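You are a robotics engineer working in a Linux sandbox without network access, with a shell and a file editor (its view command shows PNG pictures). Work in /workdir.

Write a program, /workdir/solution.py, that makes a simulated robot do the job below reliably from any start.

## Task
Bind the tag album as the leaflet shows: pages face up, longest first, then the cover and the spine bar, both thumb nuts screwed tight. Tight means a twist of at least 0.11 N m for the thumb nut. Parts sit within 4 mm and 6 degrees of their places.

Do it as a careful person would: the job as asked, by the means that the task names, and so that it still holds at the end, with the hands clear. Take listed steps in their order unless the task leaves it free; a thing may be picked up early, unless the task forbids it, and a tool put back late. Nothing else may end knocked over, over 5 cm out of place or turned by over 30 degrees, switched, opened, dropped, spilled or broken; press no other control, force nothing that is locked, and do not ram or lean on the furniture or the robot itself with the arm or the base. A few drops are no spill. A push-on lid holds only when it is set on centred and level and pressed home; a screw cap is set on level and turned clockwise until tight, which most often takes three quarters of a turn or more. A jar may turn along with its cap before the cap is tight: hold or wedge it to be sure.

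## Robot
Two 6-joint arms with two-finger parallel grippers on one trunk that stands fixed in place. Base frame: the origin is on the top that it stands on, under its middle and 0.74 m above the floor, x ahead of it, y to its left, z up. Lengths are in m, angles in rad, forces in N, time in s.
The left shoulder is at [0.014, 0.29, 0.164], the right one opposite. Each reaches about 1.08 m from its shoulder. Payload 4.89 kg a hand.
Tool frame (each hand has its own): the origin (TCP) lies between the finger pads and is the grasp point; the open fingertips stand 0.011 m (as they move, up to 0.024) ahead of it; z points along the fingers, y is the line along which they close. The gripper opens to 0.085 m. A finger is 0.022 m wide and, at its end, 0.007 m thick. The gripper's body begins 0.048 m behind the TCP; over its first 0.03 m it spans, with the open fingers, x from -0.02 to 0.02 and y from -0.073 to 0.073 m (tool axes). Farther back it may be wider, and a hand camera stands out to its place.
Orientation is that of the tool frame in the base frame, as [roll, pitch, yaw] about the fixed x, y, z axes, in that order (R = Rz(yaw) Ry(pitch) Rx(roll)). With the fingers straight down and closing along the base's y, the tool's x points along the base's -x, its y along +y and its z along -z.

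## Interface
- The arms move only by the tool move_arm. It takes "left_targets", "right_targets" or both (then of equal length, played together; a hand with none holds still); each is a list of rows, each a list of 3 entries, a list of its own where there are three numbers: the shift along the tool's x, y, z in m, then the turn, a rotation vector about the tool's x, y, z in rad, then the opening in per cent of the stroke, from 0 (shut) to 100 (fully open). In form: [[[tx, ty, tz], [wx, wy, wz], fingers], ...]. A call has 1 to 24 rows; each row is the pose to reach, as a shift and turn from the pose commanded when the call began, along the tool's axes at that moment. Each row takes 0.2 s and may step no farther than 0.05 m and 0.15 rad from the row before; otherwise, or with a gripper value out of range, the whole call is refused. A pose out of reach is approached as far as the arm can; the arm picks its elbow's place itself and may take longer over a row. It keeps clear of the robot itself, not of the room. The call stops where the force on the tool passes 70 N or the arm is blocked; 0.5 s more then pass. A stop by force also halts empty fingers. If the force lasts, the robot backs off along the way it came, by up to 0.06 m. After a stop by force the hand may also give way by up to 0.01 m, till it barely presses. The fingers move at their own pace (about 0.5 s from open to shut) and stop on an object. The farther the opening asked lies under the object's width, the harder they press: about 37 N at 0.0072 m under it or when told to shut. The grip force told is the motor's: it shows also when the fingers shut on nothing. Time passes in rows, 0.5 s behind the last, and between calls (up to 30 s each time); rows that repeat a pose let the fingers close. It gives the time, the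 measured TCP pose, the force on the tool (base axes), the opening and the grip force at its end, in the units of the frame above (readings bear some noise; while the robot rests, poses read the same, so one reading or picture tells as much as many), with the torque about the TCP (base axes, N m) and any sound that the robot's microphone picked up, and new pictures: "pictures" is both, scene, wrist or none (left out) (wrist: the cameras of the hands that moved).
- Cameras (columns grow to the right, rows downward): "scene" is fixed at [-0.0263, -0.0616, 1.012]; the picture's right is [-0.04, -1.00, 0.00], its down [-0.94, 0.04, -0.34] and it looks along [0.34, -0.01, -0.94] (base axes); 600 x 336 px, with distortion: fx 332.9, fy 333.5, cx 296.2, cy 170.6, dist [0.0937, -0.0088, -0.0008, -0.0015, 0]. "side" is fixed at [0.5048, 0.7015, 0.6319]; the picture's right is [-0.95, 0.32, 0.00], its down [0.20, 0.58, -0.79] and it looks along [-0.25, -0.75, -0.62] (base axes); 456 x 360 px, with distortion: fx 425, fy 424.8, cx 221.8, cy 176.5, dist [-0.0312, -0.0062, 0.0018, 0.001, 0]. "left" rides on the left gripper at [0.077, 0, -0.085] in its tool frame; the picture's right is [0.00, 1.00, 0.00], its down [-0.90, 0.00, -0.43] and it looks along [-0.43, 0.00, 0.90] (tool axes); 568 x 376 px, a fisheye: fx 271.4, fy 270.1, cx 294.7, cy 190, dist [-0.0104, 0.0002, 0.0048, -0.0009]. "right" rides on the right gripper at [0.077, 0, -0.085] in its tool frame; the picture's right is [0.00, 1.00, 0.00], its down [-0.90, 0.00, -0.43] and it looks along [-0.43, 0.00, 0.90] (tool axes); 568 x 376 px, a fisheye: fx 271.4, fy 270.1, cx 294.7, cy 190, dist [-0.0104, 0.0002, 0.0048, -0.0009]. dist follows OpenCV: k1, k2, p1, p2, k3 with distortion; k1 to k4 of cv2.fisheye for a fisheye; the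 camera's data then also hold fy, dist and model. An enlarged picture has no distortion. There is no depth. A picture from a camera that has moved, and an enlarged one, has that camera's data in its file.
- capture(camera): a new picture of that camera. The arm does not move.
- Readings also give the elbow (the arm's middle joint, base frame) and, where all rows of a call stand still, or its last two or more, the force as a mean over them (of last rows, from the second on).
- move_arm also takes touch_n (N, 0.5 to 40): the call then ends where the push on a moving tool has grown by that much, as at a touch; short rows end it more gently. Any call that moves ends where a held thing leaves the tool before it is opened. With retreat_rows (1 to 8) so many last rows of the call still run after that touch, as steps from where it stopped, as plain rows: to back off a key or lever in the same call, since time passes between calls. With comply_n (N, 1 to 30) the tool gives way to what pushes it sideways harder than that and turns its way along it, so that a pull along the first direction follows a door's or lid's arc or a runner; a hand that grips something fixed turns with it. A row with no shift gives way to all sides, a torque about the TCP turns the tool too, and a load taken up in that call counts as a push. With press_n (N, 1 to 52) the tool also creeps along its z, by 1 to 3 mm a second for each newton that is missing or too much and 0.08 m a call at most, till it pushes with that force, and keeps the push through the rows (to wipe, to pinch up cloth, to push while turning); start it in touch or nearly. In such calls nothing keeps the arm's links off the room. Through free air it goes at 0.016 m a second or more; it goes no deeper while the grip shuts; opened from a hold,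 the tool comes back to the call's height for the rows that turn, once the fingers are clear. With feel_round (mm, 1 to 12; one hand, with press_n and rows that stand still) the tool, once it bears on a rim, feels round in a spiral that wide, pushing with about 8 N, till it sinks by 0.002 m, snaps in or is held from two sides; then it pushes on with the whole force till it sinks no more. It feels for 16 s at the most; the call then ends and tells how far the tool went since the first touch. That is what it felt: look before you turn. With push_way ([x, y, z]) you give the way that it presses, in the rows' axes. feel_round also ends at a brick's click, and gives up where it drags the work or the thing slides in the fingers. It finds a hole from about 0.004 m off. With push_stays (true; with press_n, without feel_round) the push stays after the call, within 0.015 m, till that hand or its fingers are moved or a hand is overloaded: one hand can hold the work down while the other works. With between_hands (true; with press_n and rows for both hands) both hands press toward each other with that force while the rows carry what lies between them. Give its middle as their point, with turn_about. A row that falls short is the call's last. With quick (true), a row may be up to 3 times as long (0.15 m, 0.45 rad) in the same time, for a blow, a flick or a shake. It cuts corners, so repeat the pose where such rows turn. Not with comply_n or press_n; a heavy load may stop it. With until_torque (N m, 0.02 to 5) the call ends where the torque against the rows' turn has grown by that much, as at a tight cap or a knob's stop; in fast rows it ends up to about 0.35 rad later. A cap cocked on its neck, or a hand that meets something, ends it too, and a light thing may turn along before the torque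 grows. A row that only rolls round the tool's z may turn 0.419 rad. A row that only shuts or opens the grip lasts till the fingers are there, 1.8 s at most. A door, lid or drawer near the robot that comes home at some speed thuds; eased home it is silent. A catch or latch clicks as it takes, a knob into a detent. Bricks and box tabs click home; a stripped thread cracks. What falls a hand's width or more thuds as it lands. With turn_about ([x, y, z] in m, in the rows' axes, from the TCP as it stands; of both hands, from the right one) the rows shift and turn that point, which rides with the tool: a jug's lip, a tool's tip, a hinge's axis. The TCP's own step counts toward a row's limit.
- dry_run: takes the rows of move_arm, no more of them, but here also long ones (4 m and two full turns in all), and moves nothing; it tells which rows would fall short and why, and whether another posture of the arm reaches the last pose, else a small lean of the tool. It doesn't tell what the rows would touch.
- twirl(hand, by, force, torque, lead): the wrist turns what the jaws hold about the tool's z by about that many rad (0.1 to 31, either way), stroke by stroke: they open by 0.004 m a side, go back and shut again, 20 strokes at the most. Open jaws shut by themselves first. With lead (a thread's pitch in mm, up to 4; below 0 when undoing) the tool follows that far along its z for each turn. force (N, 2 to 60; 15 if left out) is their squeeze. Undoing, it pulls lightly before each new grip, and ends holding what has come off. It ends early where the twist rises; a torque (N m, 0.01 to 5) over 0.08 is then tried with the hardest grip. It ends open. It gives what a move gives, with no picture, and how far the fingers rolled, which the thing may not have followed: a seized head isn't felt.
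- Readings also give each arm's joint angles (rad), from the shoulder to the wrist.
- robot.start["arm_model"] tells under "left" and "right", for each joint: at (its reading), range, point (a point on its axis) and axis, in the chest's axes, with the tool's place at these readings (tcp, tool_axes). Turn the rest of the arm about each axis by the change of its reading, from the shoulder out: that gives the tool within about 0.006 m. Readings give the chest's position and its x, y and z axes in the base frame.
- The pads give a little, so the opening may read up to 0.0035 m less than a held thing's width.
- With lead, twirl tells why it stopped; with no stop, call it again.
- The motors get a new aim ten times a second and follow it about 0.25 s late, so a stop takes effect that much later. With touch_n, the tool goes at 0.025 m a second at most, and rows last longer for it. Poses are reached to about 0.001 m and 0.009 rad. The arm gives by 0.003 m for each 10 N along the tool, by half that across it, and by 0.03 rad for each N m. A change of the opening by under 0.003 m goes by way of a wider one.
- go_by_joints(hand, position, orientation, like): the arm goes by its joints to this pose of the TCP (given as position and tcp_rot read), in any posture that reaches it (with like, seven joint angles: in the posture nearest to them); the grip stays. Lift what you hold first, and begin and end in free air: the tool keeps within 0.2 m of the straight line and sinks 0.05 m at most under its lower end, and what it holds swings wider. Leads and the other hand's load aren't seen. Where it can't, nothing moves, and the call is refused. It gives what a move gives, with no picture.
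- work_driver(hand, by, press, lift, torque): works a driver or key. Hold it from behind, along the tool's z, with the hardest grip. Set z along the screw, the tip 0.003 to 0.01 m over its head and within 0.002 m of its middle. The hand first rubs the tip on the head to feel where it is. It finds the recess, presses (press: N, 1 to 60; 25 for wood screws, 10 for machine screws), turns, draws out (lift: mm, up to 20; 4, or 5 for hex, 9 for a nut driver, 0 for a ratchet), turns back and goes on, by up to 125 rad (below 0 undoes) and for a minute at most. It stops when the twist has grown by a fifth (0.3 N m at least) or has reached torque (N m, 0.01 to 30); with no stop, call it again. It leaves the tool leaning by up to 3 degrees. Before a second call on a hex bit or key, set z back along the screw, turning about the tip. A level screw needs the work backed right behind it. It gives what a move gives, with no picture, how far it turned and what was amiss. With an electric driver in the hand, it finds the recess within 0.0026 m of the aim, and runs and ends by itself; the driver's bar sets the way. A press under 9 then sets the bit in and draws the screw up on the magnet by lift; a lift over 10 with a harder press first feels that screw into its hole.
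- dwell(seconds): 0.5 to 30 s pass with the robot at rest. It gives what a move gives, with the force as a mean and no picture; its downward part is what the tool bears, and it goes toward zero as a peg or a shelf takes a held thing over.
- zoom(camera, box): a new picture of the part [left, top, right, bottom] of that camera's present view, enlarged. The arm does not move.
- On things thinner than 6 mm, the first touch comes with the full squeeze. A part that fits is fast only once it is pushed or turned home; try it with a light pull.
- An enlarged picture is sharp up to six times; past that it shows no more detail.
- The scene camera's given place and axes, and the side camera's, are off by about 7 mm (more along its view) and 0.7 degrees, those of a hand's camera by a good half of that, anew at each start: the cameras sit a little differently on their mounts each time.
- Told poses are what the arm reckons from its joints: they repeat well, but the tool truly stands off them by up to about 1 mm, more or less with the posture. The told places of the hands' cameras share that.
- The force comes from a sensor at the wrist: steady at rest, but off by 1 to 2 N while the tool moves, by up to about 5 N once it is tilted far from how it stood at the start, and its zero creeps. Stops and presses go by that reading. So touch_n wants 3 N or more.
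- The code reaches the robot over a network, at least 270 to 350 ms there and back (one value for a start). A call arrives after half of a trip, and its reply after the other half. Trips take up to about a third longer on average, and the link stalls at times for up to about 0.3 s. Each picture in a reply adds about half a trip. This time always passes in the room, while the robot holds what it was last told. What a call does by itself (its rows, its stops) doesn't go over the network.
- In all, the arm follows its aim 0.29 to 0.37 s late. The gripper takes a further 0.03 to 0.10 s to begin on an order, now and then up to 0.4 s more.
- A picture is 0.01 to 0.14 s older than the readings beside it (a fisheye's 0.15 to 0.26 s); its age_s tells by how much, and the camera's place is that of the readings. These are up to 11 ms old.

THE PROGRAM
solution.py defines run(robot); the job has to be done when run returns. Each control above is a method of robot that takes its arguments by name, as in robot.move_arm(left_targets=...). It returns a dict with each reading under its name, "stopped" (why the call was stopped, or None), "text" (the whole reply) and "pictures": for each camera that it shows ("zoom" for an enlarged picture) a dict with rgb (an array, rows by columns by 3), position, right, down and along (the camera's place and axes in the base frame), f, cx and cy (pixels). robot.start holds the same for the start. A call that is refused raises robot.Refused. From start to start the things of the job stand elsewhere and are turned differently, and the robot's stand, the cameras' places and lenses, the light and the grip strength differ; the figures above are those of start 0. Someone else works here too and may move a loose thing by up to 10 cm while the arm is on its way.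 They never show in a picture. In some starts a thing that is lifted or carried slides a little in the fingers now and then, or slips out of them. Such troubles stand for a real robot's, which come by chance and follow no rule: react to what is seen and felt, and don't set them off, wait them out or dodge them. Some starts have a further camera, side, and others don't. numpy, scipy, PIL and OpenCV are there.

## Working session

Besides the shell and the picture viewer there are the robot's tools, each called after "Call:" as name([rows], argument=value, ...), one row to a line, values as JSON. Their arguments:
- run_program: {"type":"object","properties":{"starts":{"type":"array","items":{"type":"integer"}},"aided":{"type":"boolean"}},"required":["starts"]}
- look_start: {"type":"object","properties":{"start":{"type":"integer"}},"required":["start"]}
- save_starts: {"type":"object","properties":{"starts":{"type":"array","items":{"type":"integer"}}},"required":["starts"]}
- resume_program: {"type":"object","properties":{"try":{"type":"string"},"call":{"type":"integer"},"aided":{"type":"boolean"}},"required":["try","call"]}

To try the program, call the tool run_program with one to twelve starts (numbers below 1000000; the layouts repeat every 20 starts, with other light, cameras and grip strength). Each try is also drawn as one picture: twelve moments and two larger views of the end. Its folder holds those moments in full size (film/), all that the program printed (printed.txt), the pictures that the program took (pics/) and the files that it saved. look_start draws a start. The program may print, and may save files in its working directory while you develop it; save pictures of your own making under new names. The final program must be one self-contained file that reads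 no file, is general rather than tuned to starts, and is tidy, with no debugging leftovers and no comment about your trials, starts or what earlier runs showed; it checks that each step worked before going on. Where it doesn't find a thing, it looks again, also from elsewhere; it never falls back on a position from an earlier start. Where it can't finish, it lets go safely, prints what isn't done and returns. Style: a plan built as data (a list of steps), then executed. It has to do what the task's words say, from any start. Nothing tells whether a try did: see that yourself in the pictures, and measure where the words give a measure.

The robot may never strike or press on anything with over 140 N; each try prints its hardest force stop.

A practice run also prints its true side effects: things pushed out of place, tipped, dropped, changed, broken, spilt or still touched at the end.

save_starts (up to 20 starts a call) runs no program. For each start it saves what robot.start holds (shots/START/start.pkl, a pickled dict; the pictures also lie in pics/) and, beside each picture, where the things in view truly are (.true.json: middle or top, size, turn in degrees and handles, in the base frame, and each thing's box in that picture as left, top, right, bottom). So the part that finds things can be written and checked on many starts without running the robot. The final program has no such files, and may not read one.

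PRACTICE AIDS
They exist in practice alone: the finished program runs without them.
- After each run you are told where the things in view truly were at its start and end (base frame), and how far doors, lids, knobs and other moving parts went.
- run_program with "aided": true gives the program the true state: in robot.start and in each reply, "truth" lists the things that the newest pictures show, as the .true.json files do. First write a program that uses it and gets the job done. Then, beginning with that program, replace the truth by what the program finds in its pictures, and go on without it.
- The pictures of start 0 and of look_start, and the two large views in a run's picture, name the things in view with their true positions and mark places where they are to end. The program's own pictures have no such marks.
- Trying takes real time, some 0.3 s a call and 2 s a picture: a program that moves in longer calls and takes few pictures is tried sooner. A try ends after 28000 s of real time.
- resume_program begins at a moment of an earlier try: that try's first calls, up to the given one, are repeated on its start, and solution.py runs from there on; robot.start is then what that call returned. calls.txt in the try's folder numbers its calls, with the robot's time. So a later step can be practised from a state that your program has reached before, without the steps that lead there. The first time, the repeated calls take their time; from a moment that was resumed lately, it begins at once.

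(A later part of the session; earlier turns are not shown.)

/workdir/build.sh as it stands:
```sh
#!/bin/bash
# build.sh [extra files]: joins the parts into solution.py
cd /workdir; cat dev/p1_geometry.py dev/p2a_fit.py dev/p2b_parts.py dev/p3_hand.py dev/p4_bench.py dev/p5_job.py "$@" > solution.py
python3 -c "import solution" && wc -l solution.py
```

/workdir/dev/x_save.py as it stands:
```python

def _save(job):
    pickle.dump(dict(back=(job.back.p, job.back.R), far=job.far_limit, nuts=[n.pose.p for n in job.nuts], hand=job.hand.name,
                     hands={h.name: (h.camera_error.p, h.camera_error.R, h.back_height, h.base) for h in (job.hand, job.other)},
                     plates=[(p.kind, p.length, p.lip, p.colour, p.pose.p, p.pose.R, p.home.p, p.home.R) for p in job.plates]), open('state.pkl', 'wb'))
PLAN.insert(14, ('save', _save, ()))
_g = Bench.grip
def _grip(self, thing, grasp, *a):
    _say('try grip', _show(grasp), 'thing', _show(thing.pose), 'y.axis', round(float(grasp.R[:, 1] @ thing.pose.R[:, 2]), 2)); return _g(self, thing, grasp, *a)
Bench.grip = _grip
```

Call:
run_program(starts=[7002,7103,7204,7305,7407,7508,7611,7713,7814,7916,8018,8119], aided=false)

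```text
start 7002: the program ran to its end; ended at 885 s after 382 calls; force stops 0; side effects: none; picture: runs/033_start7002/film.png
truly, at the start (base frame, m): album page middle [0.255, -0.17, 0.019], turned -90.0 degrees; album page middle [0.355, 0.26, 0.019], turned -90.0 degrees; album page middle [0.455, -0.17, 0.019], turned -90.0 degrees; album page middle [0.255, 0.26, 0.019], turned -90.0 degrees; album page middle [0.355, -0.17, 0.019], turned -90.0 degrees; album page middle [0.455, 0.26, 0.019], turned -90.0 degrees; album cover middle [0.44, 0.045, 0.019], turned -90.0 degrees; spine bar middle [0.245, 0.095, 0.019], turned 0.0 degrees; thumb nut middle [0.263, -0.052, 0.015], turned 60.0 degrees; thumb nut middle [0.23, 0.148, 0.015], turned 175.0 degrees; tag album leaflet middle [0.62, 0.045, 0.133], turned -90.0 degrees; green paper pad middle [0.635, -0.3, 0.008], turned -90.0 degrees; orange paper pad middle [0.635, -0.47, 0.013], turned -89.0 degrees; tag album board middle [0.355, 0.045, 0.009], turned -90.0 degrees; album back middle [0.325, 0.045, 0.031], turned -90.0 degrees; white paper pad middle [0.635, 0.39, 0.015], turned -91.0 degrees
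truly, at the end (base frame, m): album page middle [0.326, 0.05, 0.016], turned -90.0 degrees; album page middle [0.325, 0.055, 0.02], turned -90.0 degrees; album page middle [0.325, 0.06, 0.024], turned -90.0 degrees; album page middle [0.325, 0.065, 0.028], turned -90.0 degrees; album page middle [0.325, 0.07, 0.032], turned -90.0 degrees; album page middle [0.325, 0.075, 0.036], turned -90.0 degrees; album cover middle [0.324, 0.08, 0.04], turned -91.0 degrees; spine bar middle [0.325, 0.118, 0.044], turned -91.0 degrees; thumb nut middle [0.343, 0.118, 0.053], turned -19.0 degrees; thumb nut middle [0.307, 0.119, 0.053], turned 1.0 degrees; tag album board middle [0.355, 0.045, 0.009], turned -90.0 degrees; album back middle [0.325, 0.045, 0.031], turned -90.0 degrees; green paper pad middle [0.635, -0.3, 0.008], turned -90.0 degrees; tag album leaflet middle [0.62, 0.045, 0.133], turned -90.0 degrees
done: make room for one hand to work
done: calibrate the right hand's camera
done: find the parts
done: measure the back with the right hand
done: calibrate the left hand's camera
done: measure the back with the left hand
done: put page 1 on the posts
done: put page 2 on the posts
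done: put page 3 on the posts
done: put page 4 on the posts
done: put page 5 on the posts
done: put page 6 on the posts
done: put the cover on
done: put the spine bar on
done: screw the first nut tight
done: screw the second nut tight
done: check the first nut again
done: take the hand away

start 7103: the program ran to its end; ended at 951 s after 431 calls; force stops 0; side effects: none; picture: runs/033_start7103/film.png
truly, at the start (base frame, m): album page middle [0.255, -0.12, 0.019], turned -90.0 degrees; album page middle [0.355, 0.31, 0.019], turned -90.0 degrees; album page middle [0.455, -0.12, 0.019], turned -90.0 degrees; album page middle [0.255, 0.31, 0.019], turned -90.0 degrees; album page middle [0.355, -0.12, 0.019], turned -90.0 degrees; album page middle [0.455, 0.31, 0.019], turned -90.0 degrees; album cover middle [0.44, 0.095, 0.019], turned -90.0 degrees; spine bar middle [0.245, 0.145, 0.019], turned 0.0 degrees; thumb nut middle [0.382, 0.074, 0.015], turned -52.0 degrees; thumb nut middle [0.166, 0.039, 0.007], turned 175.0 degrees; green paper pad middle [0.635, -0.25, 0.008], turned -90.0 degrees; tag album leaflet middle [0.62, 0.095, 0.133], turned -90.0 degrees; orange paper pad middle [0.635, -0.42, 0.013], turned -89.0 degrees; white paper pad middle [0.635, 0.44, 0.015], turned -91.0 degrees; tag album board middle [0.355, 0.095, 0.009], turned -90.0 degrees; album back middle [0.325, 0.095, 0.031], turned -90.0 degrees
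truly, at the end (base frame, m): album page middle [0.324, 0.1, 0.016], turned -90.0 degrees; album page middle [0.325, 0.105, 0.02], turned -90.0 degrees; album page middle [0.325, 0.11, 0.024], turned -90.0 degrees; album page middle [0.325, 0.116, 0.028], turned -89.0 degrees; album page middle [0.325, 0.12, 0.032], turned -90.0 degrees; album page middle [0.324, 0.125, 0.036], turned -89.0 degrees; album cover middle [0.324, 0.131, 0.04], turned -90.0 degrees; spine bar middle [0.324, 0.168, 0.044], turned -90.0 degrees; thumb nut middle [0.306, 0.169, 0.053], turned -107.0 degrees; thumb nut middle [0.342, 0.169, 0.053], turned 140.0 degrees; green paper pad middle [0.635, -0.25, 0.008], turned -90.0 degrees; tag album board middle [0.355, 0.095, 0.009], turned -90.0 degrees; album back middle [0.324, 0.096, 0.031], turned -90.0 degrees; tag album leaflet middle [0.62, 0.095, 0.133], turned -90.0 degrees; orange paper pad middle [0.635, -0.42, 0.013], turned -89.0 degrees
done: make room for one hand to work
done: calibrate the right hand's camera
done: find the parts
done: measure the back with the right hand
done: calibrate the left hand's camera
done: measure the back with the left hand
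done: put page 1 on the posts
done: put page 2 on the posts
done: put page 3 on the posts
done: put page 4 on the posts
done: put page 5 on the posts
done: put page 6 on the posts
done: put the cover on
done: put the spine bar on
done: screw the first nut tight
trouble (screw the second nut tight): the fingers have not caught the part
done: screw the second nut tight
done: check the first nut again
done: take the hand away

start 7204: the program ran to its end; ended at 800 s after 363 calls; force stops 0; side effects: none; picture: runs/033_start7204/film.png
truly, at the start (base frame, m): album page middle [0.255, -0.12, 0.019], turned -90.0 degrees; album page middle [0.355, 0.31, 0.019], turned -90.0 degrees; album page middle [0.455, -0.12, 0.019], turned -90.0 degrees; album page middle [0.255, 0.31, 0.019], turned -90.0 degrees; album page middle [0.355, -0.12, 0.019], turned -90.0 degrees; album page middle [0.455, 0.31, 0.019], turned -90.0 degrees; album cover middle [0.44, 0.095, 0.019], turned -90.0 degrees; spine bar middle [0.245, 0.145, 0.019], turned 0.0 degrees; thumb nut middle [0.146, 0.087, 0.007], turned -102.0 degrees; thumb nut middle [0.213, 0.053, 0.015], turned 6.0 degrees; orange paper pad middle [0.635, -0.42, 0.013], turned -89.0 degrees; green paper pad middle [0.635, -0.25, 0.008], turned -89.0 degrees; tag album leaflet middle [0.62, 0.095, 0.133], turned -90.0 degrees; white paper pad middle [0.635, 0.44, 0.015], turned -91.0 degrees; tag album board middle [0.355, 0.095, 0.009], turned -90.0 degrees
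truly, at the end (base frame, m): album page middle [0.324, 0.1, 0.016], turned -90.0 degrees; album page middle [0.324, 0.104, 0.02], turned -90.0 degrees; album page middle [0.324, 0.11, 0.024], turned -90.0 degrees; album page middle [0.325, 0.115, 0.028], turned -90.0 degrees; album page middle [0.324, 0.12, 0.032], turned -90.0 degrees; album page middle [0.325, 0.125, 0.036], turned -90.0 degrees; album cover middle [0.325, 0.13, 0.04], turned -90.0 degrees; spine bar middle [0.325, 0.168, 0.044], turned -90.0 degrees; thumb nut middle [0.306, 0.168, 0.053], turned -133.0 degrees; thumb nut middle [0.342, 0.168, 0.053], turned -9.0 degrees; green paper pad middle [0.635, -0.25, 0.008], turned -89.0 degrees; tag album board middle [0.355, 0.095, 0.009], turned -90.0 degrees; album back middle [0.324, 0.095, 0.031], turned -90.0 degrees; tag album leaflet middle [0.62, 0.095, 0.133], turned -90.0 degrees; orange paper pad middle [0.635, -0.42, 0.013], turned -89.0 degrees
done: make room for one hand to work
done: calibrate the right hand's camera
done: find the parts
done: measure the back with the right hand
done: calibrate the left hand's camera
done: measure the back with the left hand
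done: put page 1 on the posts
done: put page 2 on the posts
done: put page 3 on the posts
done: put page 4 on the posts
done: put page 5 on the posts
done: put page 6 on the posts
done: put the cover on
done: put the spine bar on
done: screw the first nut tight
done: screw the second nut tight
done: check the first nut again
done: take the hand away

start 7305: the program ran to its end; ended at 954 s after 406 calls; force stops 0; side effects: none; picture: runs/033_start7305/film.png
truly, at the start (base frame, m): album page middle [0.255, -0.12, 0.019], turned -90.0 degrees; album page middle [0.355, 0.31, 0.019], turned -90.0 degrees; album page middle [0.455, -0.12, 0.019], turned -90.0 degrees; album page middle [0.255, 0.31, 0.019], turned -90.0 degrees; album page middle [0.355, -0.12, 0.019], turned -90.0 degrees; album page middle [0.455, 0.31, 0.019], turned -90.0 degrees; album cover middle [0.44, 0.095, 0.019], turned -90.0 degrees; spine bar middle [0.245, 0.145, 0.019], turned 0.0 degrees; thumb nut middle [0.171, -0.082, 0.007], turned 146.0 degrees; thumb nut middle [0.388, 0.004, 0.015], turned 62.0 degrees; green paper pad middle [0.635, -0.25, 0.008], turned -89.0 degrees; tag album leaflet middle [0.62, 0.095, 0.133], turned -90.0 degrees; orange paper pad middle [0.635, -0.42, 0.013], turned -89.0 degrees; tag album board middle [0.355, 0.095, 0.009], turned -90.0 degrees; album back middle [0.325, 0.095, 0.031], turned -90.0 degrees
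truly, at the end (base frame, m): album page middle [0.326, 0.101, 0.016], turned -90.0 degrees; album page middle [0.327, 0.106, 0.02], turned -90.0 degrees; album page middle [0.326, 0.111, 0.024], turned -89.0 degrees; album page middle [0.326, 0.116, 0.028], turned -90.0 degrees; album page middle [0.325, 0.121, 0.032], turned -90.0 degrees; album page middle [0.325, 0.126, 0.036], turned -90.0 degrees; album cover middle [0.326, 0.131, 0.04], turned -89.0 degrees; spine bar middle [0.325, 0.169, 0.044], turned -89.0 degrees; thumb nut middle [0.308, 0.169, 0.053], turned -173.0 degrees; thumb nut middle [0.344, 0.169, 0.053], turned -38.0 degrees; green paper pad middle [0.635, -0.25, 0.008], turned -89.0 degrees; tag album board middle [0.355, 0.095, 0.009], turned -90.0 degrees; album back middle [0.325, 0.096, 0.031], turned -90.0 degrees; tag album leaflet middle [0.62, 0.095, 0.133], turned -90.0 degrees; orange paper pad middle [0.635, -0.42, 0.013], turned -89.0 degrees
done: make room for one hand to work
done: calibrate the right hand's camera
done: find the parts
done: measure the back with the right hand
done: calibrate the left hand's camera
done: measure the back with the left hand
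done: put page 1 on the posts
done: put page 2 on the posts
done: put page 3 on the posts
done: put page 4 on the posts
done: put page 5 on the posts
done: put page 6 on the posts
done: put the cover on
done: put the spine bar on
done: screw the first nut tight
trouble (screw the second nut tight): the part slipped out of the fingers
done: screw the second nut tight
done: check the first nut again
done: take the hand away

start 7407: the program ran to its end; ended at 895 s after 401 calls; force stops 0; side effects: none; picture: runs/033_start7407/film.png
truly, at the start (base frame, m): album page middle [0.255, -0.12, 0.019], turned -90.0 degrees; album page middle [0.355, 0.31, 0.019], turned -90.0 degrees; album page middle [0.455, -0.12, 0.019], turned -90.0 degrees; album page middle [0.255, 0.31, 0.019], turned -90.0 degrees; album page middle [0.355, -0.12, 0.019], turned -90.0 degrees; album page middle [0.455, 0.31, 0.019], turned -90.0 degrees; album cover middle [0.44, 0.095, 0.019], turned -90.0 degrees; spine bar middle [0.245, 0.145, 0.019], turned 0.0 degrees; thumb nut middle [0.165, -0.098, 0.007], turned -172.0 degrees; thumb nut middle [0.368, -0.018, 0.015], turned 1.0 degrees; tag album leaflet middle [0.62, 0.095, 0.133], turned -90.0 degrees; green paper pad middle [0.635, -0.25, 0.008], turned -89.0 degrees; orange paper pad middle [0.635, -0.42, 0.013], turned -89.0 degrees; white paper pad middle [0.635, 0.44, 0.015], turned -91.0 degrees; tag album board middle [0.355, 0.095, 0.009], turned -90.0 degrees; album back middle [0.325, 0.095, 0.031], turned -90.0 degrees
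truly, at the end (base frame, m): album page middle [0.326, 0.1, 0.016], turned -90.0 degrees; album page middle [0.326, 0.106, 0.02], turned -90.0 degrees; album page middle [0.327, 0.111, 0.024], turned -89.0 degrees; album page middle [0.327, 0.116, 0.028], turned -89.0 degrees; album page middle [0.326, 0.121, 0.032], turned -89.0 degrees; album page middle [0.327, 0.126, 0.036], turned -89.0 degrees; album cover middle [0.327, 0.131, 0.04], turned -89.0 degrees; spine bar middle [0.326, 0.169, 0.044], turned -90.0 degrees; thumb nut middle [0.308, 0.169, 0.053], turned -135.0 degrees; thumb nut middle [0.344, 0.168, 0.053], turned -20.0 degrees; green paper pad middle [0.635, -0.25, 0.008], turned -89.0 degrees; tag album board middle [0.355, 0.095, 0.009], turned -90.0 degrees; album back middle [0.325, 0.096, 0.031], turned -90.0 degrees; tag album leaflet middle [0.62, 0.095, 0.133], turned -90.0 degrees; orange paper pad middle [0.635, -0.42, 0.013], turned -89.0 degrees
done: make room for one hand to work
done: calibrate the right hand's camera
done: find the parts
done: measure the back with the right hand
done: calibrate the left hand's camera
done: measure the back with the left hand
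done: put page 1 on the posts
done: put page 2 on the posts
done: put page 3 on the posts
done: put page 4 on the posts
done: put page 5 on the posts
done: put page 6 on the posts
done: put the cover on
done: put the spine bar on
done: screw the first nut tight
done: screw the second nut tight
done: check the first nut again
done: take the hand away

start 7508: the program ran to its end; ended at 829 s after 362 calls; force stops 0; side effects: none; picture: runs/033_start7508/film.png
truly, at the start (base frame, m): album page middle [0.255, -0.12, 0.019], turned -90.0 degrees; album page middle [0.355, 0.31, 0.019], turned -90.0 degrees; album page middle [0.455, -0.12, 0.019], turned -90.0 degrees; album page middle [0.255, 0.31, 0.019], turned -90.0 degrees; album page middle [0.355, -0.12, 0.019], turned -90.0 degrees; album page middle [0.455, 0.31, 0.019], turned -90.0 degrees; album cover middle [0.44, 0.095, 0.019], turned -90.0 degrees; spine bar middle [0.245, 0.145, 0.019], turned 0.0 degrees; thumb nut middle [0.124, 0.032, 0.007], turned -7.0 degrees; thumb nut middle [0.226, 0.091, 0.015], turned -8.0 degrees; tag album leaflet middle [0.62, 0.095, 0.133], turned -90.0 degrees; green paper pad middle [0.635, -0.25, 0.008], turned -90.0 degrees; orange paper pad middle [0.635, -0.42, 0.013], turned -89.0 degrees; tag album board middle [0.355, 0.095, 0.009], turned -90.0 degrees; album back middle [0.325, 0.095, 0.031], turned -90.0 degrees; white paper pad middle [0.635, 0.44, 0.015], turned -91.0 degrees
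truly, at the end (base frame, m): album page middle [0.325, 0.1, 0.016], turned -90.0 degrees; album page middle [0.326, 0.106, 0.02], turned -90.0 degrees; album page middle [0.325, 0.111, 0.024], turned -90.0 degrees; album page middle [0.325, 0.116, 0.028], turned -91.0 degrees; album page middle [0.325, 0.121, 0.032], turned -91.0 degrees; album page middle [0.325, 0.125, 0.036], turned -91.0 degrees; album cover middle [0.325, 0.13, 0.04], turned -91.0 degrees; spine bar middle [0.325, 0.168, 0.044], turned -91.0 degrees; thumb nut middle [0.344, 0.168, 0.053], turned 42.0 degrees; thumb nut middle [0.308, 0.169, 0.053], turned 172.0 degrees; green paper pad middle [0.635, -0.25, 0.008], turned -90.0 degrees; tag album board middle [0.355, 0.095, 0.009], turned -90.0 degrees; album back middle [0.325, 0.095, 0.031], turned -90.0 degrees; tag album leaflet middle [0.62, 0.095, 0.133], turned -90.0 degrees; orange paper pad middle [0.635, -0.42, 0.013], turned -89.0 degrees
done: make room for one hand to work
done: calibrate the right hand's camera
done: find the parts
done: measure the back with the right hand
done: calibrate the left hand's camera
done: measure the back with the left hand
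done: put page 1 on the posts
done: put page 2 on the posts
done: put page 3 on the posts
done: put page 4 on the posts
done: put page 5 on the posts
done: put page 6 on the posts
done: put the cover on
done: put the spine bar on
done: screw the first nut tight
trouble (screw the second nut tight): the part slipped out of the fingers
done: screw the second nut tight
done: check the first nut again
done: take the hand away

start 7611: the program ran to its end; ended at 972 s after 462 calls; force stops 0; side effects: none; picture: runs/033_start7611/film.png
truly, at the start (base frame, m): album page middle [0.255, -0.12, 0.019], turned -90.0 degrees; album page middle [0.355, 0.31, 0.019], turned -90.0 degrees; album page middle [0.455, -0.12, 0.019], turned -90.0 degrees; album page middle [0.255, 0.31, 0.019], turned -90.0 degrees; album page middle [0.355, -0.12, 0.019], turned -90.0 degrees; album page middle [0.455, 0.31, 0.019], turned -90.0 degrees; album cover middle [0.44, 0.095, 0.019], turned -90.0 degrees; spine bar middle [0.245, 0.145, 0.019], turned 0.0 degrees; thumb nut middle [0.201, 0.014, 0.015], turned 135.0 degrees; thumb nut middle [0.478, -0.012, 0.015], turned 85.0 degrees; green paper pad middle [0.635, -0.25, 0.008], turned -89.0 degrees; orange paper pad middle [0.635, -0.42, 0.013], turned -89.0 degrees; tag album leaflet middle [0.62, 0.095, 0.133], turned -90.0 degrees; tag album board middle [0.355, 0.095, 0.009], turned -90.0 degrees; album back middle [0.325, 0.095, 0.031], turned -90.0 degrees; white paper pad middle [0.635, 0.44, 0.015], turned -91.0 degrees
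truly, at the end (base frame, m): album page middle [0.326, 0.099, 0.016], turned -90.0 degrees; album page middle [0.325, 0.105, 0.02], turned -90.0 degrees; album page middle [0.324, 0.109, 0.024], turned -91.0 degrees; album page middle [0.326, 0.114, 0.028], turned -90.0 degrees; album page middle [0.325, 0.12, 0.032], turned -91.0 degrees; album page middle [0.325, 0.125, 0.036], turned -90.0 degrees; album cover middle [0.325, 0.13, 0.04], turned -90.0 degrees; spine bar middle [0.325, 0.168, 0.044], turned -90.0 degrees; thumb nut middle [0.343, 0.167, 0.053], turned 109.0 degrees; thumb nut middle [0.307, 0.168, 0.053], turned -7.0 degrees; green paper pad middle [0.635, -0.25, 0.008], turned -89.0 degrees; tag album board middle [0.355, 0.095, 0.009], turned -90.0 degrees; album back middle [0.325, 0.094, 0.031], turned -90.0 degrees; tag album leaflet middle [0.62, 0.095, 0.133], turned -90.0 degrees; orange paper pad middle [0.635, -0.42, 0.013], turned -89.0 degrees
done: make room for one hand to work
done: calibrate the right hand's camera
done: find the parts
done: measure the back with the right hand
done: calibrate the left hand's camera
done: measure the back with the left hand
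done: put page 1 on the posts
done: put page 2 on the posts
done: put page 3 on the posts
done: put page 4 on the posts
done: put page 5 on the posts
done: put page 6 on the posts
done: put the cover on
done: put the spine bar on
done: screw the first nut tight
trouble (screw the second nut tight): the fingers have not caught the part
trouble (screw the second nut tight): the part slipped out of the fingers
done: screw the second nut tight
done: check the first nut again
done: take the hand away

start 7713: the program ran to its end; ended at 931 s after 408 calls; force stops 0; side effects: none; picture: runs/033_start7713/film.png
truly, at the start (base frame, m): album page middle [0.255, -0.12, 0.019], turned -90.0 degrees; album page middle [0.355, 0.31, 0.019], turned -90.0 degrees; album page middle [0.455, -0.12, 0.019], turned -90.0 degrees; album page middle [0.255, 0.31, 0.019], turned -90.0 degrees; album page middle [0.355, -0.12, 0.019], turned -90.0 degrees; album page middle [0.455, 0.31, 0.019], turned -90.0 degrees; album cover middle [0.44, 0.095, 0.019], turned -90.0 degrees; spine bar middle [0.245, 0.145, 0.019], turned 0.0 degrees; thumb nut middle [0.211, 0.041, 0.015], turned -14.0 degrees; thumb nut middle [0.152, 0.031, 0.007], turned 46.0 degrees; tag album leaflet middle [0.62, 0.095, 0.133], turned -90.0 degrees; green paper pad middle [0.635, -0.25, 0.008], turned -90.0 degrees; orange paper pad middle [0.635, -0.42, 0.013], turned -89.0 degrees; tag album board middle [0.355, 0.095, 0.009], turned -90.0 degrees; album back middle [0.325, 0.095, 0.031], turned -90.0 degrees
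truly, at the end (base frame, m): album page middle [0.326, 0.101, 0.016], turned -90.0 degrees; album page middle [0.327, 0.106, 0.02], turned -90.0 degrees; album page middle [0.326, 0.111, 0.024], turned -90.0 degrees; album page middle [0.327, 0.116, 0.028], turned -90.0 degrees; album page middle [0.327, 0.121, 0.032], turned -89.0 degrees; album page middle [0.327, 0.126, 0.036], turned -89.0 degrees; album cover middle [0.327, 0.131, 0.04], turned -89.0 degrees; spine bar middle [0.326, 0.169, 0.044], turned -89.0 degrees; thumb nut middle [0.308, 0.169, 0.053], turned -27.0 degrees; thumb nut middle [0.344, 0.169, 0.053], turned 73.0 degrees; green paper pad middle [0.635, -0.25, 0.008], turned -90.0 degrees; tag album board middle [0.355, 0.095, 0.009], turned -90.0 degrees; album back middle [0.325, 0.096, 0.031], turned -90.0 degrees; tag album leaflet middle [0.62, 0.095, 0.133], turned -90.0 degrees; orange paper pad middle [0.635, -0.42, 0.013], turned -89.0 degrees
done: make room for one hand to work
done: calibrate the right hand's camera
done: find the parts
done: measure the back with the right hand
done: calibrate the left hand's camera
done: measure the back with the left hand
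done: put page 1 on the posts
done: put page 2 on the posts
done: put page 3 on the posts
done: put page 4 on the posts
done: put page 5 on the posts
done: put page 6 on the posts
done: put the cover on
done: put the spine bar on
done: screw the first nut tight
done: screw the second nut tight
done: check the first nut again
done: take the hand away

start 7814: the program ran to its end; ended at 923 s after 390 calls; force stops 0; side effects: none; picture: runs/033_start7814/film.png
truly, at the start (base frame, m): album page middle [0.255, -0.12, 0.019], turned -90.0 degrees; album page middle [0.355, 0.31, 0.019], turned -90.0 degrees; album page middle [0.455, -0.12, 0.019], turned -90.0 degrees; album page middle [0.255, 0.31, 0.019], turned -90.0 degrees; album page middle [0.355, -0.12, 0.019], turned -90.0 degrees; album page middle [0.455, 0.31, 0.019], turned -90.0 degrees; album cover middle [0.44, 0.095, 0.019], turned -90.0 degrees; spine bar middle [0.245, 0.145, 0.019], turned 0.0 degrees; thumb nut middle [0.208, 0.131, 0.015], turned -175.0 degrees; thumb nut middle [0.223, -0.014, 0.015], turned -153.0 degrees; tag album leaflet middle [0.62, 0.095, 0.133], turned -90.0 degrees; green paper pad middle [0.635, -0.25, 0.008], turned -90.0 degrees; orange paper pad middle [0.635, -0.42, 0.013], turned -89.0 degrees; tag album board middle [0.355, 0.095, 0.009], turned -90.0 degrees; album back middle [0.325, 0.095, 0.031], turned -90.0 degrees; white paper pad middle [0.635, 0.44, 0.015], turned -91.0 degrees
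truly, at the end (base frame, m): album page middle [0.325, 0.1, 0.016], turned -90.0 degrees; album page middle [0.324, 0.106, 0.02], turned -91.0 degrees; album page middle [0.325, 0.111, 0.024], turned -91.0 degrees; album page middle [0.324, 0.116, 0.028], turned -91.0 degrees; album page middle [0.325, 0.121, 0.032], turned -91.0 degrees; album page middle [0.324, 0.126, 0.036], turned -91.0 degrees; album cover middle [0.325, 0.131, 0.04], turned -90.0 degrees; spine bar middle [0.325, 0.169, 0.044], turned -90.0 degrees; thumb nut middle [0.307, 0.169, 0.053], turned 144.0 degrees; thumb nut middle [0.343, 0.168, 0.053], turned -155.0 degrees; green paper pad middle [0.635, -0.25, 0.008], turned -90.0 degrees; tag album board middle [0.355, 0.095, 0.009], turned -90.0 degrees; album back middle [0.325, 0.096, 0.031], turned -90.0 degrees; tag album leaflet middle [0.62, 0.095, 0.133], turned -90.0 degrees; orange paper pad middle [0.635, -0.42, 0.013], turned -89.0 degrees
done: make room for one hand to work
done: calibrate the right hand's camera
done: find the parts
done: measure the back with the right hand
done: calibrate the left hand's camera
done: measure the back with the left hand
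done: put page 1 on the posts
done: put page 2 on the posts
done: put page 3 on the posts
done: put page 4 on the posts
done: put page 5 on the posts
done: put page 6 on the posts
done: put the cover on
done: put the spine bar on
trouble (screw the first nut tight): the nut is no longer where it was
done: screw the first nut tight
done: screw the second nut tight
done: check the first nut again
done: take the hand away

start 7916: the program ran to its end; ended at 899 s after 392 calls; force stops 0; side effects: none; picture: runs/033_start7916/film.png
truly, at the start (base frame, m): album page middle [0.255, -0.12, 0.019], turned -90.0 degrees; album page middle [0.355, 0.31, 0.019], turned -90.0 degrees; album page middle [0.455, -0.12, 0.019], turned -90.0 degrees; album page middle [0.255, 0.31, 0.019], turned -90.0 degrees; album page middle [0.355, -0.12, 0.019], turned -90.0 degrees; album page middle [0.455, 0.31, 0.019], turned -90.0 degrees; album cover middle [0.44, 0.095, 0.019], turned -90.0 degrees; spine bar middle [0.245, 0.145, 0.019], turned 0.0 degrees; thumb nut middle [0.377, -0.215, 0.015], turned 97.0 degrees; thumb nut middle [0.199, 0.327, 0.015], turned 152.0 degrees; tag album leaflet middle [0.62, 0.095, 0.133], turned -90.0 degrees; green paper pad middle [0.635, -0.25, 0.008], turned -90.0 degrees; orange paper pad middle [0.635, -0.42, 0.013], turned -89.0 degrees; tag album board middle [0.355, 0.095, 0.009], turned -90.0 degrees; album back middle [0.325, 0.095, 0.031], turned -90.0 degrees; white paper pad middle [0.635, 0.44, 0.015], turned -91.0 degrees
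truly, at the end (base frame, m): album page middle [0.326, 0.101, 0.016], turned -89.0 degrees; album page middle [0.326, 0.106, 0.02], turned -89.0 degrees; album page middle [0.325, 0.111, 0.024], turned -89.0 degrees; album page middle [0.326, 0.116, 0.028], turned -89.0 degrees; album page middle [0.326, 0.121, 0.032], turned -89.0 degrees; album page middle [0.326, 0.126, 0.036], turned -89.0 degrees; album cover middle [0.325, 0.131, 0.04], turned -90.0 degrees; spine bar middle [0.325, 0.169, 0.044], turned -90.0 degrees; thumb nut middle [0.343, 0.169, 0.053], turned 85.0 degrees; thumb nut middle [0.307, 0.169, 0.053], turned 122.0 degrees; green paper pad middle [0.635, -0.25, 0.008], turned -90.0 degrees; tag album board middle [0.355, 0.096, 0.009], turned -90.0 degrees; album back middle [0.325, 0.096, 0.031], turned -90.0 degrees; tag album leaflet middle [0.62, 0.095, 0.133], turned -90.0 degrees; orange paper pad middle [0.635, -0.42, 0.013], turned -89.0 degrees
done: make room for one hand to work
done: calibrate the right hand's camera
done: find the parts
done: measure the back with the right hand
done: calibrate the left hand's camera
done: measure the back with the left hand
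done: put page 1 on the posts
done: put page 2 on the posts
done: put page 3 on the posts
done: put page 4 on the posts
done: put page 5 on the posts
done: put page 6 on the posts
done: put the cover on
done: put the spine bar on
done: screw the first nut tight
done: screw the second nut tight
done: check the first nut again
done: take the hand away

start 8018: the program ran to its end; ended at 807 s after 354 calls; force stops 0; side effects: none; picture: runs/033_start8018/film.png
truly, at the start (base frame, m): album page middle [0.255, -0.12, 0.019], turned -90.0 degrees; album page middle [0.355, 0.31, 0.019], turned -90.0 degrees; album page middle [0.455, -0.12, 0.019], turned -90.0 degrees; album page middle [0.255, 0.31, 0.019], turned -90.0 degrees; album page middle [0.355, -0.12, 0.019], turned -90.0 degrees; album page middle [0.455, 0.31, 0.019], turned -90.0 degrees; album cover middle [0.44, 0.095, 0.019], turned -90.0 degrees; spine bar middle [0.245, 0.145, 0.019], turned 0.0 degrees; thumb nut middle [0.266, 0.046, 0.015], turned 86.0 degrees; thumb nut middle [0.248, 0.199, 0.015], turned -5.0 degrees; tag album leaflet middle [0.62, 0.095, 0.133], turned -90.0 degrees; green paper pad middle [0.635, -0.25, 0.008], turned -90.0 degrees; orange paper pad middle [0.635, -0.42, 0.013], turned -89.0 degrees; tag album board middle [0.355, 0.095, 0.009], turned -90.0 degrees; album back middle [0.325, 0.095, 0.031], turned -90.0 degrees; white paper pad middle [0.635, 0.44, 0.015], turned -91.0 degrees
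truly, at the end (base frame, m): album page middle [0.325, 0.101, 0.016], turned -90.0 degrees; album page middle [0.326, 0.106, 0.02], turned -90.0 degrees; album page middle [0.325, 0.11, 0.024], turned -90.0 degrees; album page middle [0.325, 0.115, 0.028], turned -91.0 degrees; album page middle [0.325, 0.12, 0.032], turned -91.0 degrees; album page middle [0.325, 0.125, 0.036], turned -91.0 degrees; album cover middle [0.325, 0.131, 0.04], turned -91.0 degrees; spine bar middle [0.326, 0.169, 0.044], turned -91.0 degrees; thumb nut middle [0.343, 0.168, 0.053], turned 62.0 degrees; thumb nut middle [0.307, 0.169, 0.053], turned -42.0 degrees; green paper pad middle [0.635, -0.25, 0.008], turned -90.0 degrees; tag album board middle [0.355, 0.095, 0.009], turned -90.0 degrees; album back middle [0.325, 0.095, 0.031], turned -90.0 degrees; tag album leaflet middle [0.62, 0.095, 0.133], turned -90.0 degrees; orange paper pad middle [0.635, -0.42, 0.013], turned -89.0 degrees
done: make room for one hand to work
done: calibrate the right hand's camera
done: find the parts
done: measure the back with the right hand
done: calibrate the left hand's camera
done: measure the back with the left hand
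done: put page 1 on the posts
done: put page 2 on the posts
done: put page 3 on the posts
done: put page 4 on the posts
done: put page 5 on the posts
done: put page 6 on the posts
done: put the cover on
done: put the spine bar on
done: screw the first nut tight
done: screw the second nut tight
done: check the first nut again
done: take the hand away

start 8119: the program ran to its end; ended at 868 s after 361 calls; force stops 0; side effects: none; picture: runs/033_start8119/film.png
truly, at the start (base frame, m): album page middle [0.255, -0.12, 0.019], turned -90.0 degrees; album page middle [0.355, 0.31, 0.019], turned -90.0 degrees; album page middle [0.455, -0.12, 0.019], turned -90.0 degrees; album page middle [0.255, 0.31, 0.019], turned -90.0 degrees; album page middle [0.355, -0.12, 0.019], turned -90.0 degrees; album page middle [0.455, 0.31, 0.019], turned -90.0 degrees; album cover middle [0.44, 0.095, 0.019], turned -90.0 degrees; spine bar middle [0.245, 0.145, 0.019], turned 0.0 degrees; thumb nut middle [0.349, -0.025, 0.015], turned 127.0 degrees; thumb nut middle [0.207, -0.009, 0.015], turned 91.0 degrees; tag album leaflet middle [0.62, 0.095, 0.133], turned -90.0 degrees; orange paper pad middle [0.635, -0.42, 0.013], turned -89.0 degrees; green paper pad middle [0.635, -0.25, 0.008], turned -89.0 degrees; tag album board middle [0.355, 0.095, 0.009], turned -90.0 degrees; album back middle [0.325, 0.095, 0.031], turned -90.0 degrees; white paper pad middle [0.635, 0.44, 0.015], turned -91.0 degrees
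truly, at the end (base frame, m): album page middle [0.326, 0.1, 0.016], turned -90.0 degrees; album page middle [0.326, 0.105, 0.02], turned -90.0 degrees; album page middle [0.326, 0.11, 0.024], turned -90.0 degrees; album page middle [0.325, 0.115, 0.028], turned -90.0 degrees; album page middle [0.324, 0.12, 0.032], turned -91.0 degrees; album page middle [0.325, 0.125, 0.036], turned -90.0 degrees; album cover middle [0.325, 0.13, 0.04], turned -90.0 degrees; spine bar middle [0.325, 0.168, 0.044], turned -90.0 degrees; thumb nut middle [0.343, 0.167, 0.053], turned 107.0 degrees; thumb nut middle [0.307, 0.168, 0.053], turned 66.0 degrees; green paper pad middle [0.635, -0.25, 0.008], turned -89.0 degrees; tag album board middle [0.355, 0.095, 0.009], turned -90.0 degrees; album back middle [0.325, 0.095, 0.031], turned -90.0 degrees; tag album leaflet middle [0.62, 0.095, 0.133], turned -90.0 degrees; orange paper pad middle [0.635, -0.42, 0.013], turned -89.0 degrees
done: make room for one hand to work
done: calibrate the right hand's camera
done: find the parts
done: measure the back with the right hand
done: calibrate the left hand's camera
done: measure the back with the left hand
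done: put page 1 on the posts
done: put page 2 on the posts
done: put page 3 on the posts
done: put page 4 on the posts
done: put page 5 on the posts
done: put page 6 on the posts
done: put the cover on
done: put the spine bar on
done: screw the first nut tight
done: screw the second nut tight
done: check the first nut again
done: take the hand away
```

```bash
cd /workdir; for s in 7305 7508 7611 7103; do echo == $s; ls runs/033_start$s/pics | grep png | tail -32 | tr '\n' ' '; echo; done; cat dev/mont.py; sed -n '285,345p' runs/033_start7305/calls.txt | tr '\n' ';'
```

```text
== 7305
277_zoom.png 281_zoom.png 290_zoom.png 296_zoom.png 297_zoom.png 298_zoom.png 303_zoom.png 307_zoom.png 330_zoom.png 341_zoom.png 342_zoom.png 348_zoom.png 351_zoom.png 352_zoom.png 356_zoom.png 367_zoom.png 369_zoom.png 370_zoom.png 374_zoom.png 375_zoom.png 379_zoom.png 387_zoom.png 393_zoom.png 394_zoom.png 400_zoom.png 401_zoom.png 406_zoom.png 410_zoom.png 432_zoom.png 443_zoom.png 444_zoom.png 445_zoom.png 
== 7508
266_zoom.png 275_zoom.png 276_zoom.png 280_zoom.png 281_zoom.png 286_zoom.png 295_zoom.png 302_zoom.png 303_zoom.png 304_zoom.png 309_zoom.png 313_zoom.png 325_zoom.png 326_zoom.png 329_zoom.png 330_zoom.png 334_zoom.png 345_zoom.png 347_zoom.png 348_zoom.png 351_zoom.png 352_zoom.png 356_zoom.png 365_zoom.png 371_zoom.png 372_zoom.png 373_zoom.png 378_zoom.png 382_zoom.png 395_zoom.png 396_zoom.png 397_zoom.png 
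== 7611
356_zoom.png 357_zoom.png 362_zoom.png 371_zoom.png 373_zoom.png 374_zoom.png 377_zoom.png 380_zoom.png 383_zoom.png 384_zoom.png 388_zoom.png 400_zoom.png 402_zoom.png 403_zoom.png 406_zoom.png 407_zoom.png 411_zoom.png 425_zoom.png 426_zoom.png 429_zoom.png 430_zoom.png 433_zoom.png 441_zoom.png 448_zoom.png 449_zoom.png 450_zoom.png 455_zoom.png 459_zoom.png 481_zoom.png 494_zoom.png 495_zoom.png 496_zoom.png 
== 7103
283_zoom.png 286_zoom.png 287_zoom.png 291_zoom.png 300_zoom.png 306_zoom.png 307_zoom.png 308_zoom.png 313_zoom.png 317_zoom.png 339_zoom.png 356_zoom.png 357_zoom.png 360_zoom.png 361_zoom.png 366_zoom.png 375_zoom.png 377_zoom.png 378_zoom.png 381_zoom.png 382_zoom.png 386_zoom.png 395_zoom.png 401_zoom.png 402_zoom.png 403_zoom.png 408_zoom.png 412_zoom.png 434_zoom.png 456_zoom.png 457_zoom.png 458_zoom.png 
import sys,cv2,numpy as np,os
def mont(files,out,cols=3,w=600):
    ims=[]
    for f in files:
        im=cv2.imread(f) if isinstance(f,str) else f
        h=int(im.shape[0]*w/im.shape[1]); im=cv2.resize(im,(w,h),interpolation=cv2.INTER_CUBIC if w>im.shape[1] else cv2.INTER_AREA)
        if isinstance(f,str): cv2.putText(im,os.path.basename(f)[:-4],(4,16),0,0.55,(0,0,255),2)
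        ims.append(im)
    rows=[]
    for i in range(0,len(ims),cols):
        r=ims[i:i+cols]; H=max(x.shape[0] for x in r)
        r=[np.pad(x,((0,H-x.shape[0]),(0,0),(0,0))) for x in r]+[np.zeros((H,w,3),np.uint8)]*(cols-len(r))
        rows.append(np.hstack(r))
    cv2.imwrite(out,np.vstack(rows))
if __name__=='__main__':
    mont(sys.argv[4:],sys.argv[1],int(sys.argv[2]),int(sys.argv[3]))
285 604.9 s zoom;286 608.4 s move_arm;287 611.5 s move_arm;288 612.9 s dwell;289 614.2 s dwell;290 615.6 s dwell;291 617.5 s move_arm;292 618.8 s move_arm;293 620.7 s move_arm;294 622.0 s move_arm;295 625.0 s move_arm;296 625.3 s zoom;297 625.9 s zoom;298 629.8 s move_arm;299 632.5 s move_arm;300 635.2 s move_arm;301 638.8 s move_arm;302 639.2 s zoom;303 640.0 s dry_run;304 642.7 s move_arm;305 643.1 s zoom;306 643.7 s zoom;307 644.8 s dry_run;308 648.1 s move_arm;309 649.6 s move_arm;310 649.9 s zoom;311 652.0 s move_arm;312 653.5 s move_arm;313 655.8 s move_arm;314 657.7 s move_arm;315 658.1 s dry_run;316 659.7 s move_arm;317 663.1 s move_arm;318 665.1 s move_arm;319 666.3 s move_arm;320 668.1 s move_arm;321 668.5 s zoom;322 670.2 s move_arm;323 670.6 s zoom;324 671.2 s zoom;325 671.8 s dry_run;326 673.2 s move_arm;327 673.8 s zoom;328 674.4 s zoom;329 675.4 s dry_run;330 677.4 s move_arm;331 678.8 s move_arm;332 679.3 s zoom;333 681.4 s move_arm;334 683.0 s move_arm;335 685.2 s move_arm;336 687.1 s move_arm;337 687.5 s dry_run;338 689.4 s move_arm;339 691.9 s move_arm;340 692.2 s zoom;341 694.1 s move_arm;342 696.2 s move_arm;343 698.1 s move_arm;344 699.4 s move_arm;345 701.1 s move_arm;
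```

```bash
cd /workdir && P=runs/033_start; python3 dev/mont.py /tmp/m1.png 6 240 ${P}7305/pics/{352,356,367,369,374,375}_zoom.png ${P}7508/pics/{330,334,345,347,351,352}_zoom.png ${P}7611/pics/{357,362,371,377,383,384}_zoom.png ${P}7611/pics/{388,400,402,406,407,411}_zoom.png ${P}7103/pics/{361,366,375,377,381,382}_zoom.png; ./build.sh dev/debug.py dev/x_save.py
```

```text
1761 solution.py
```

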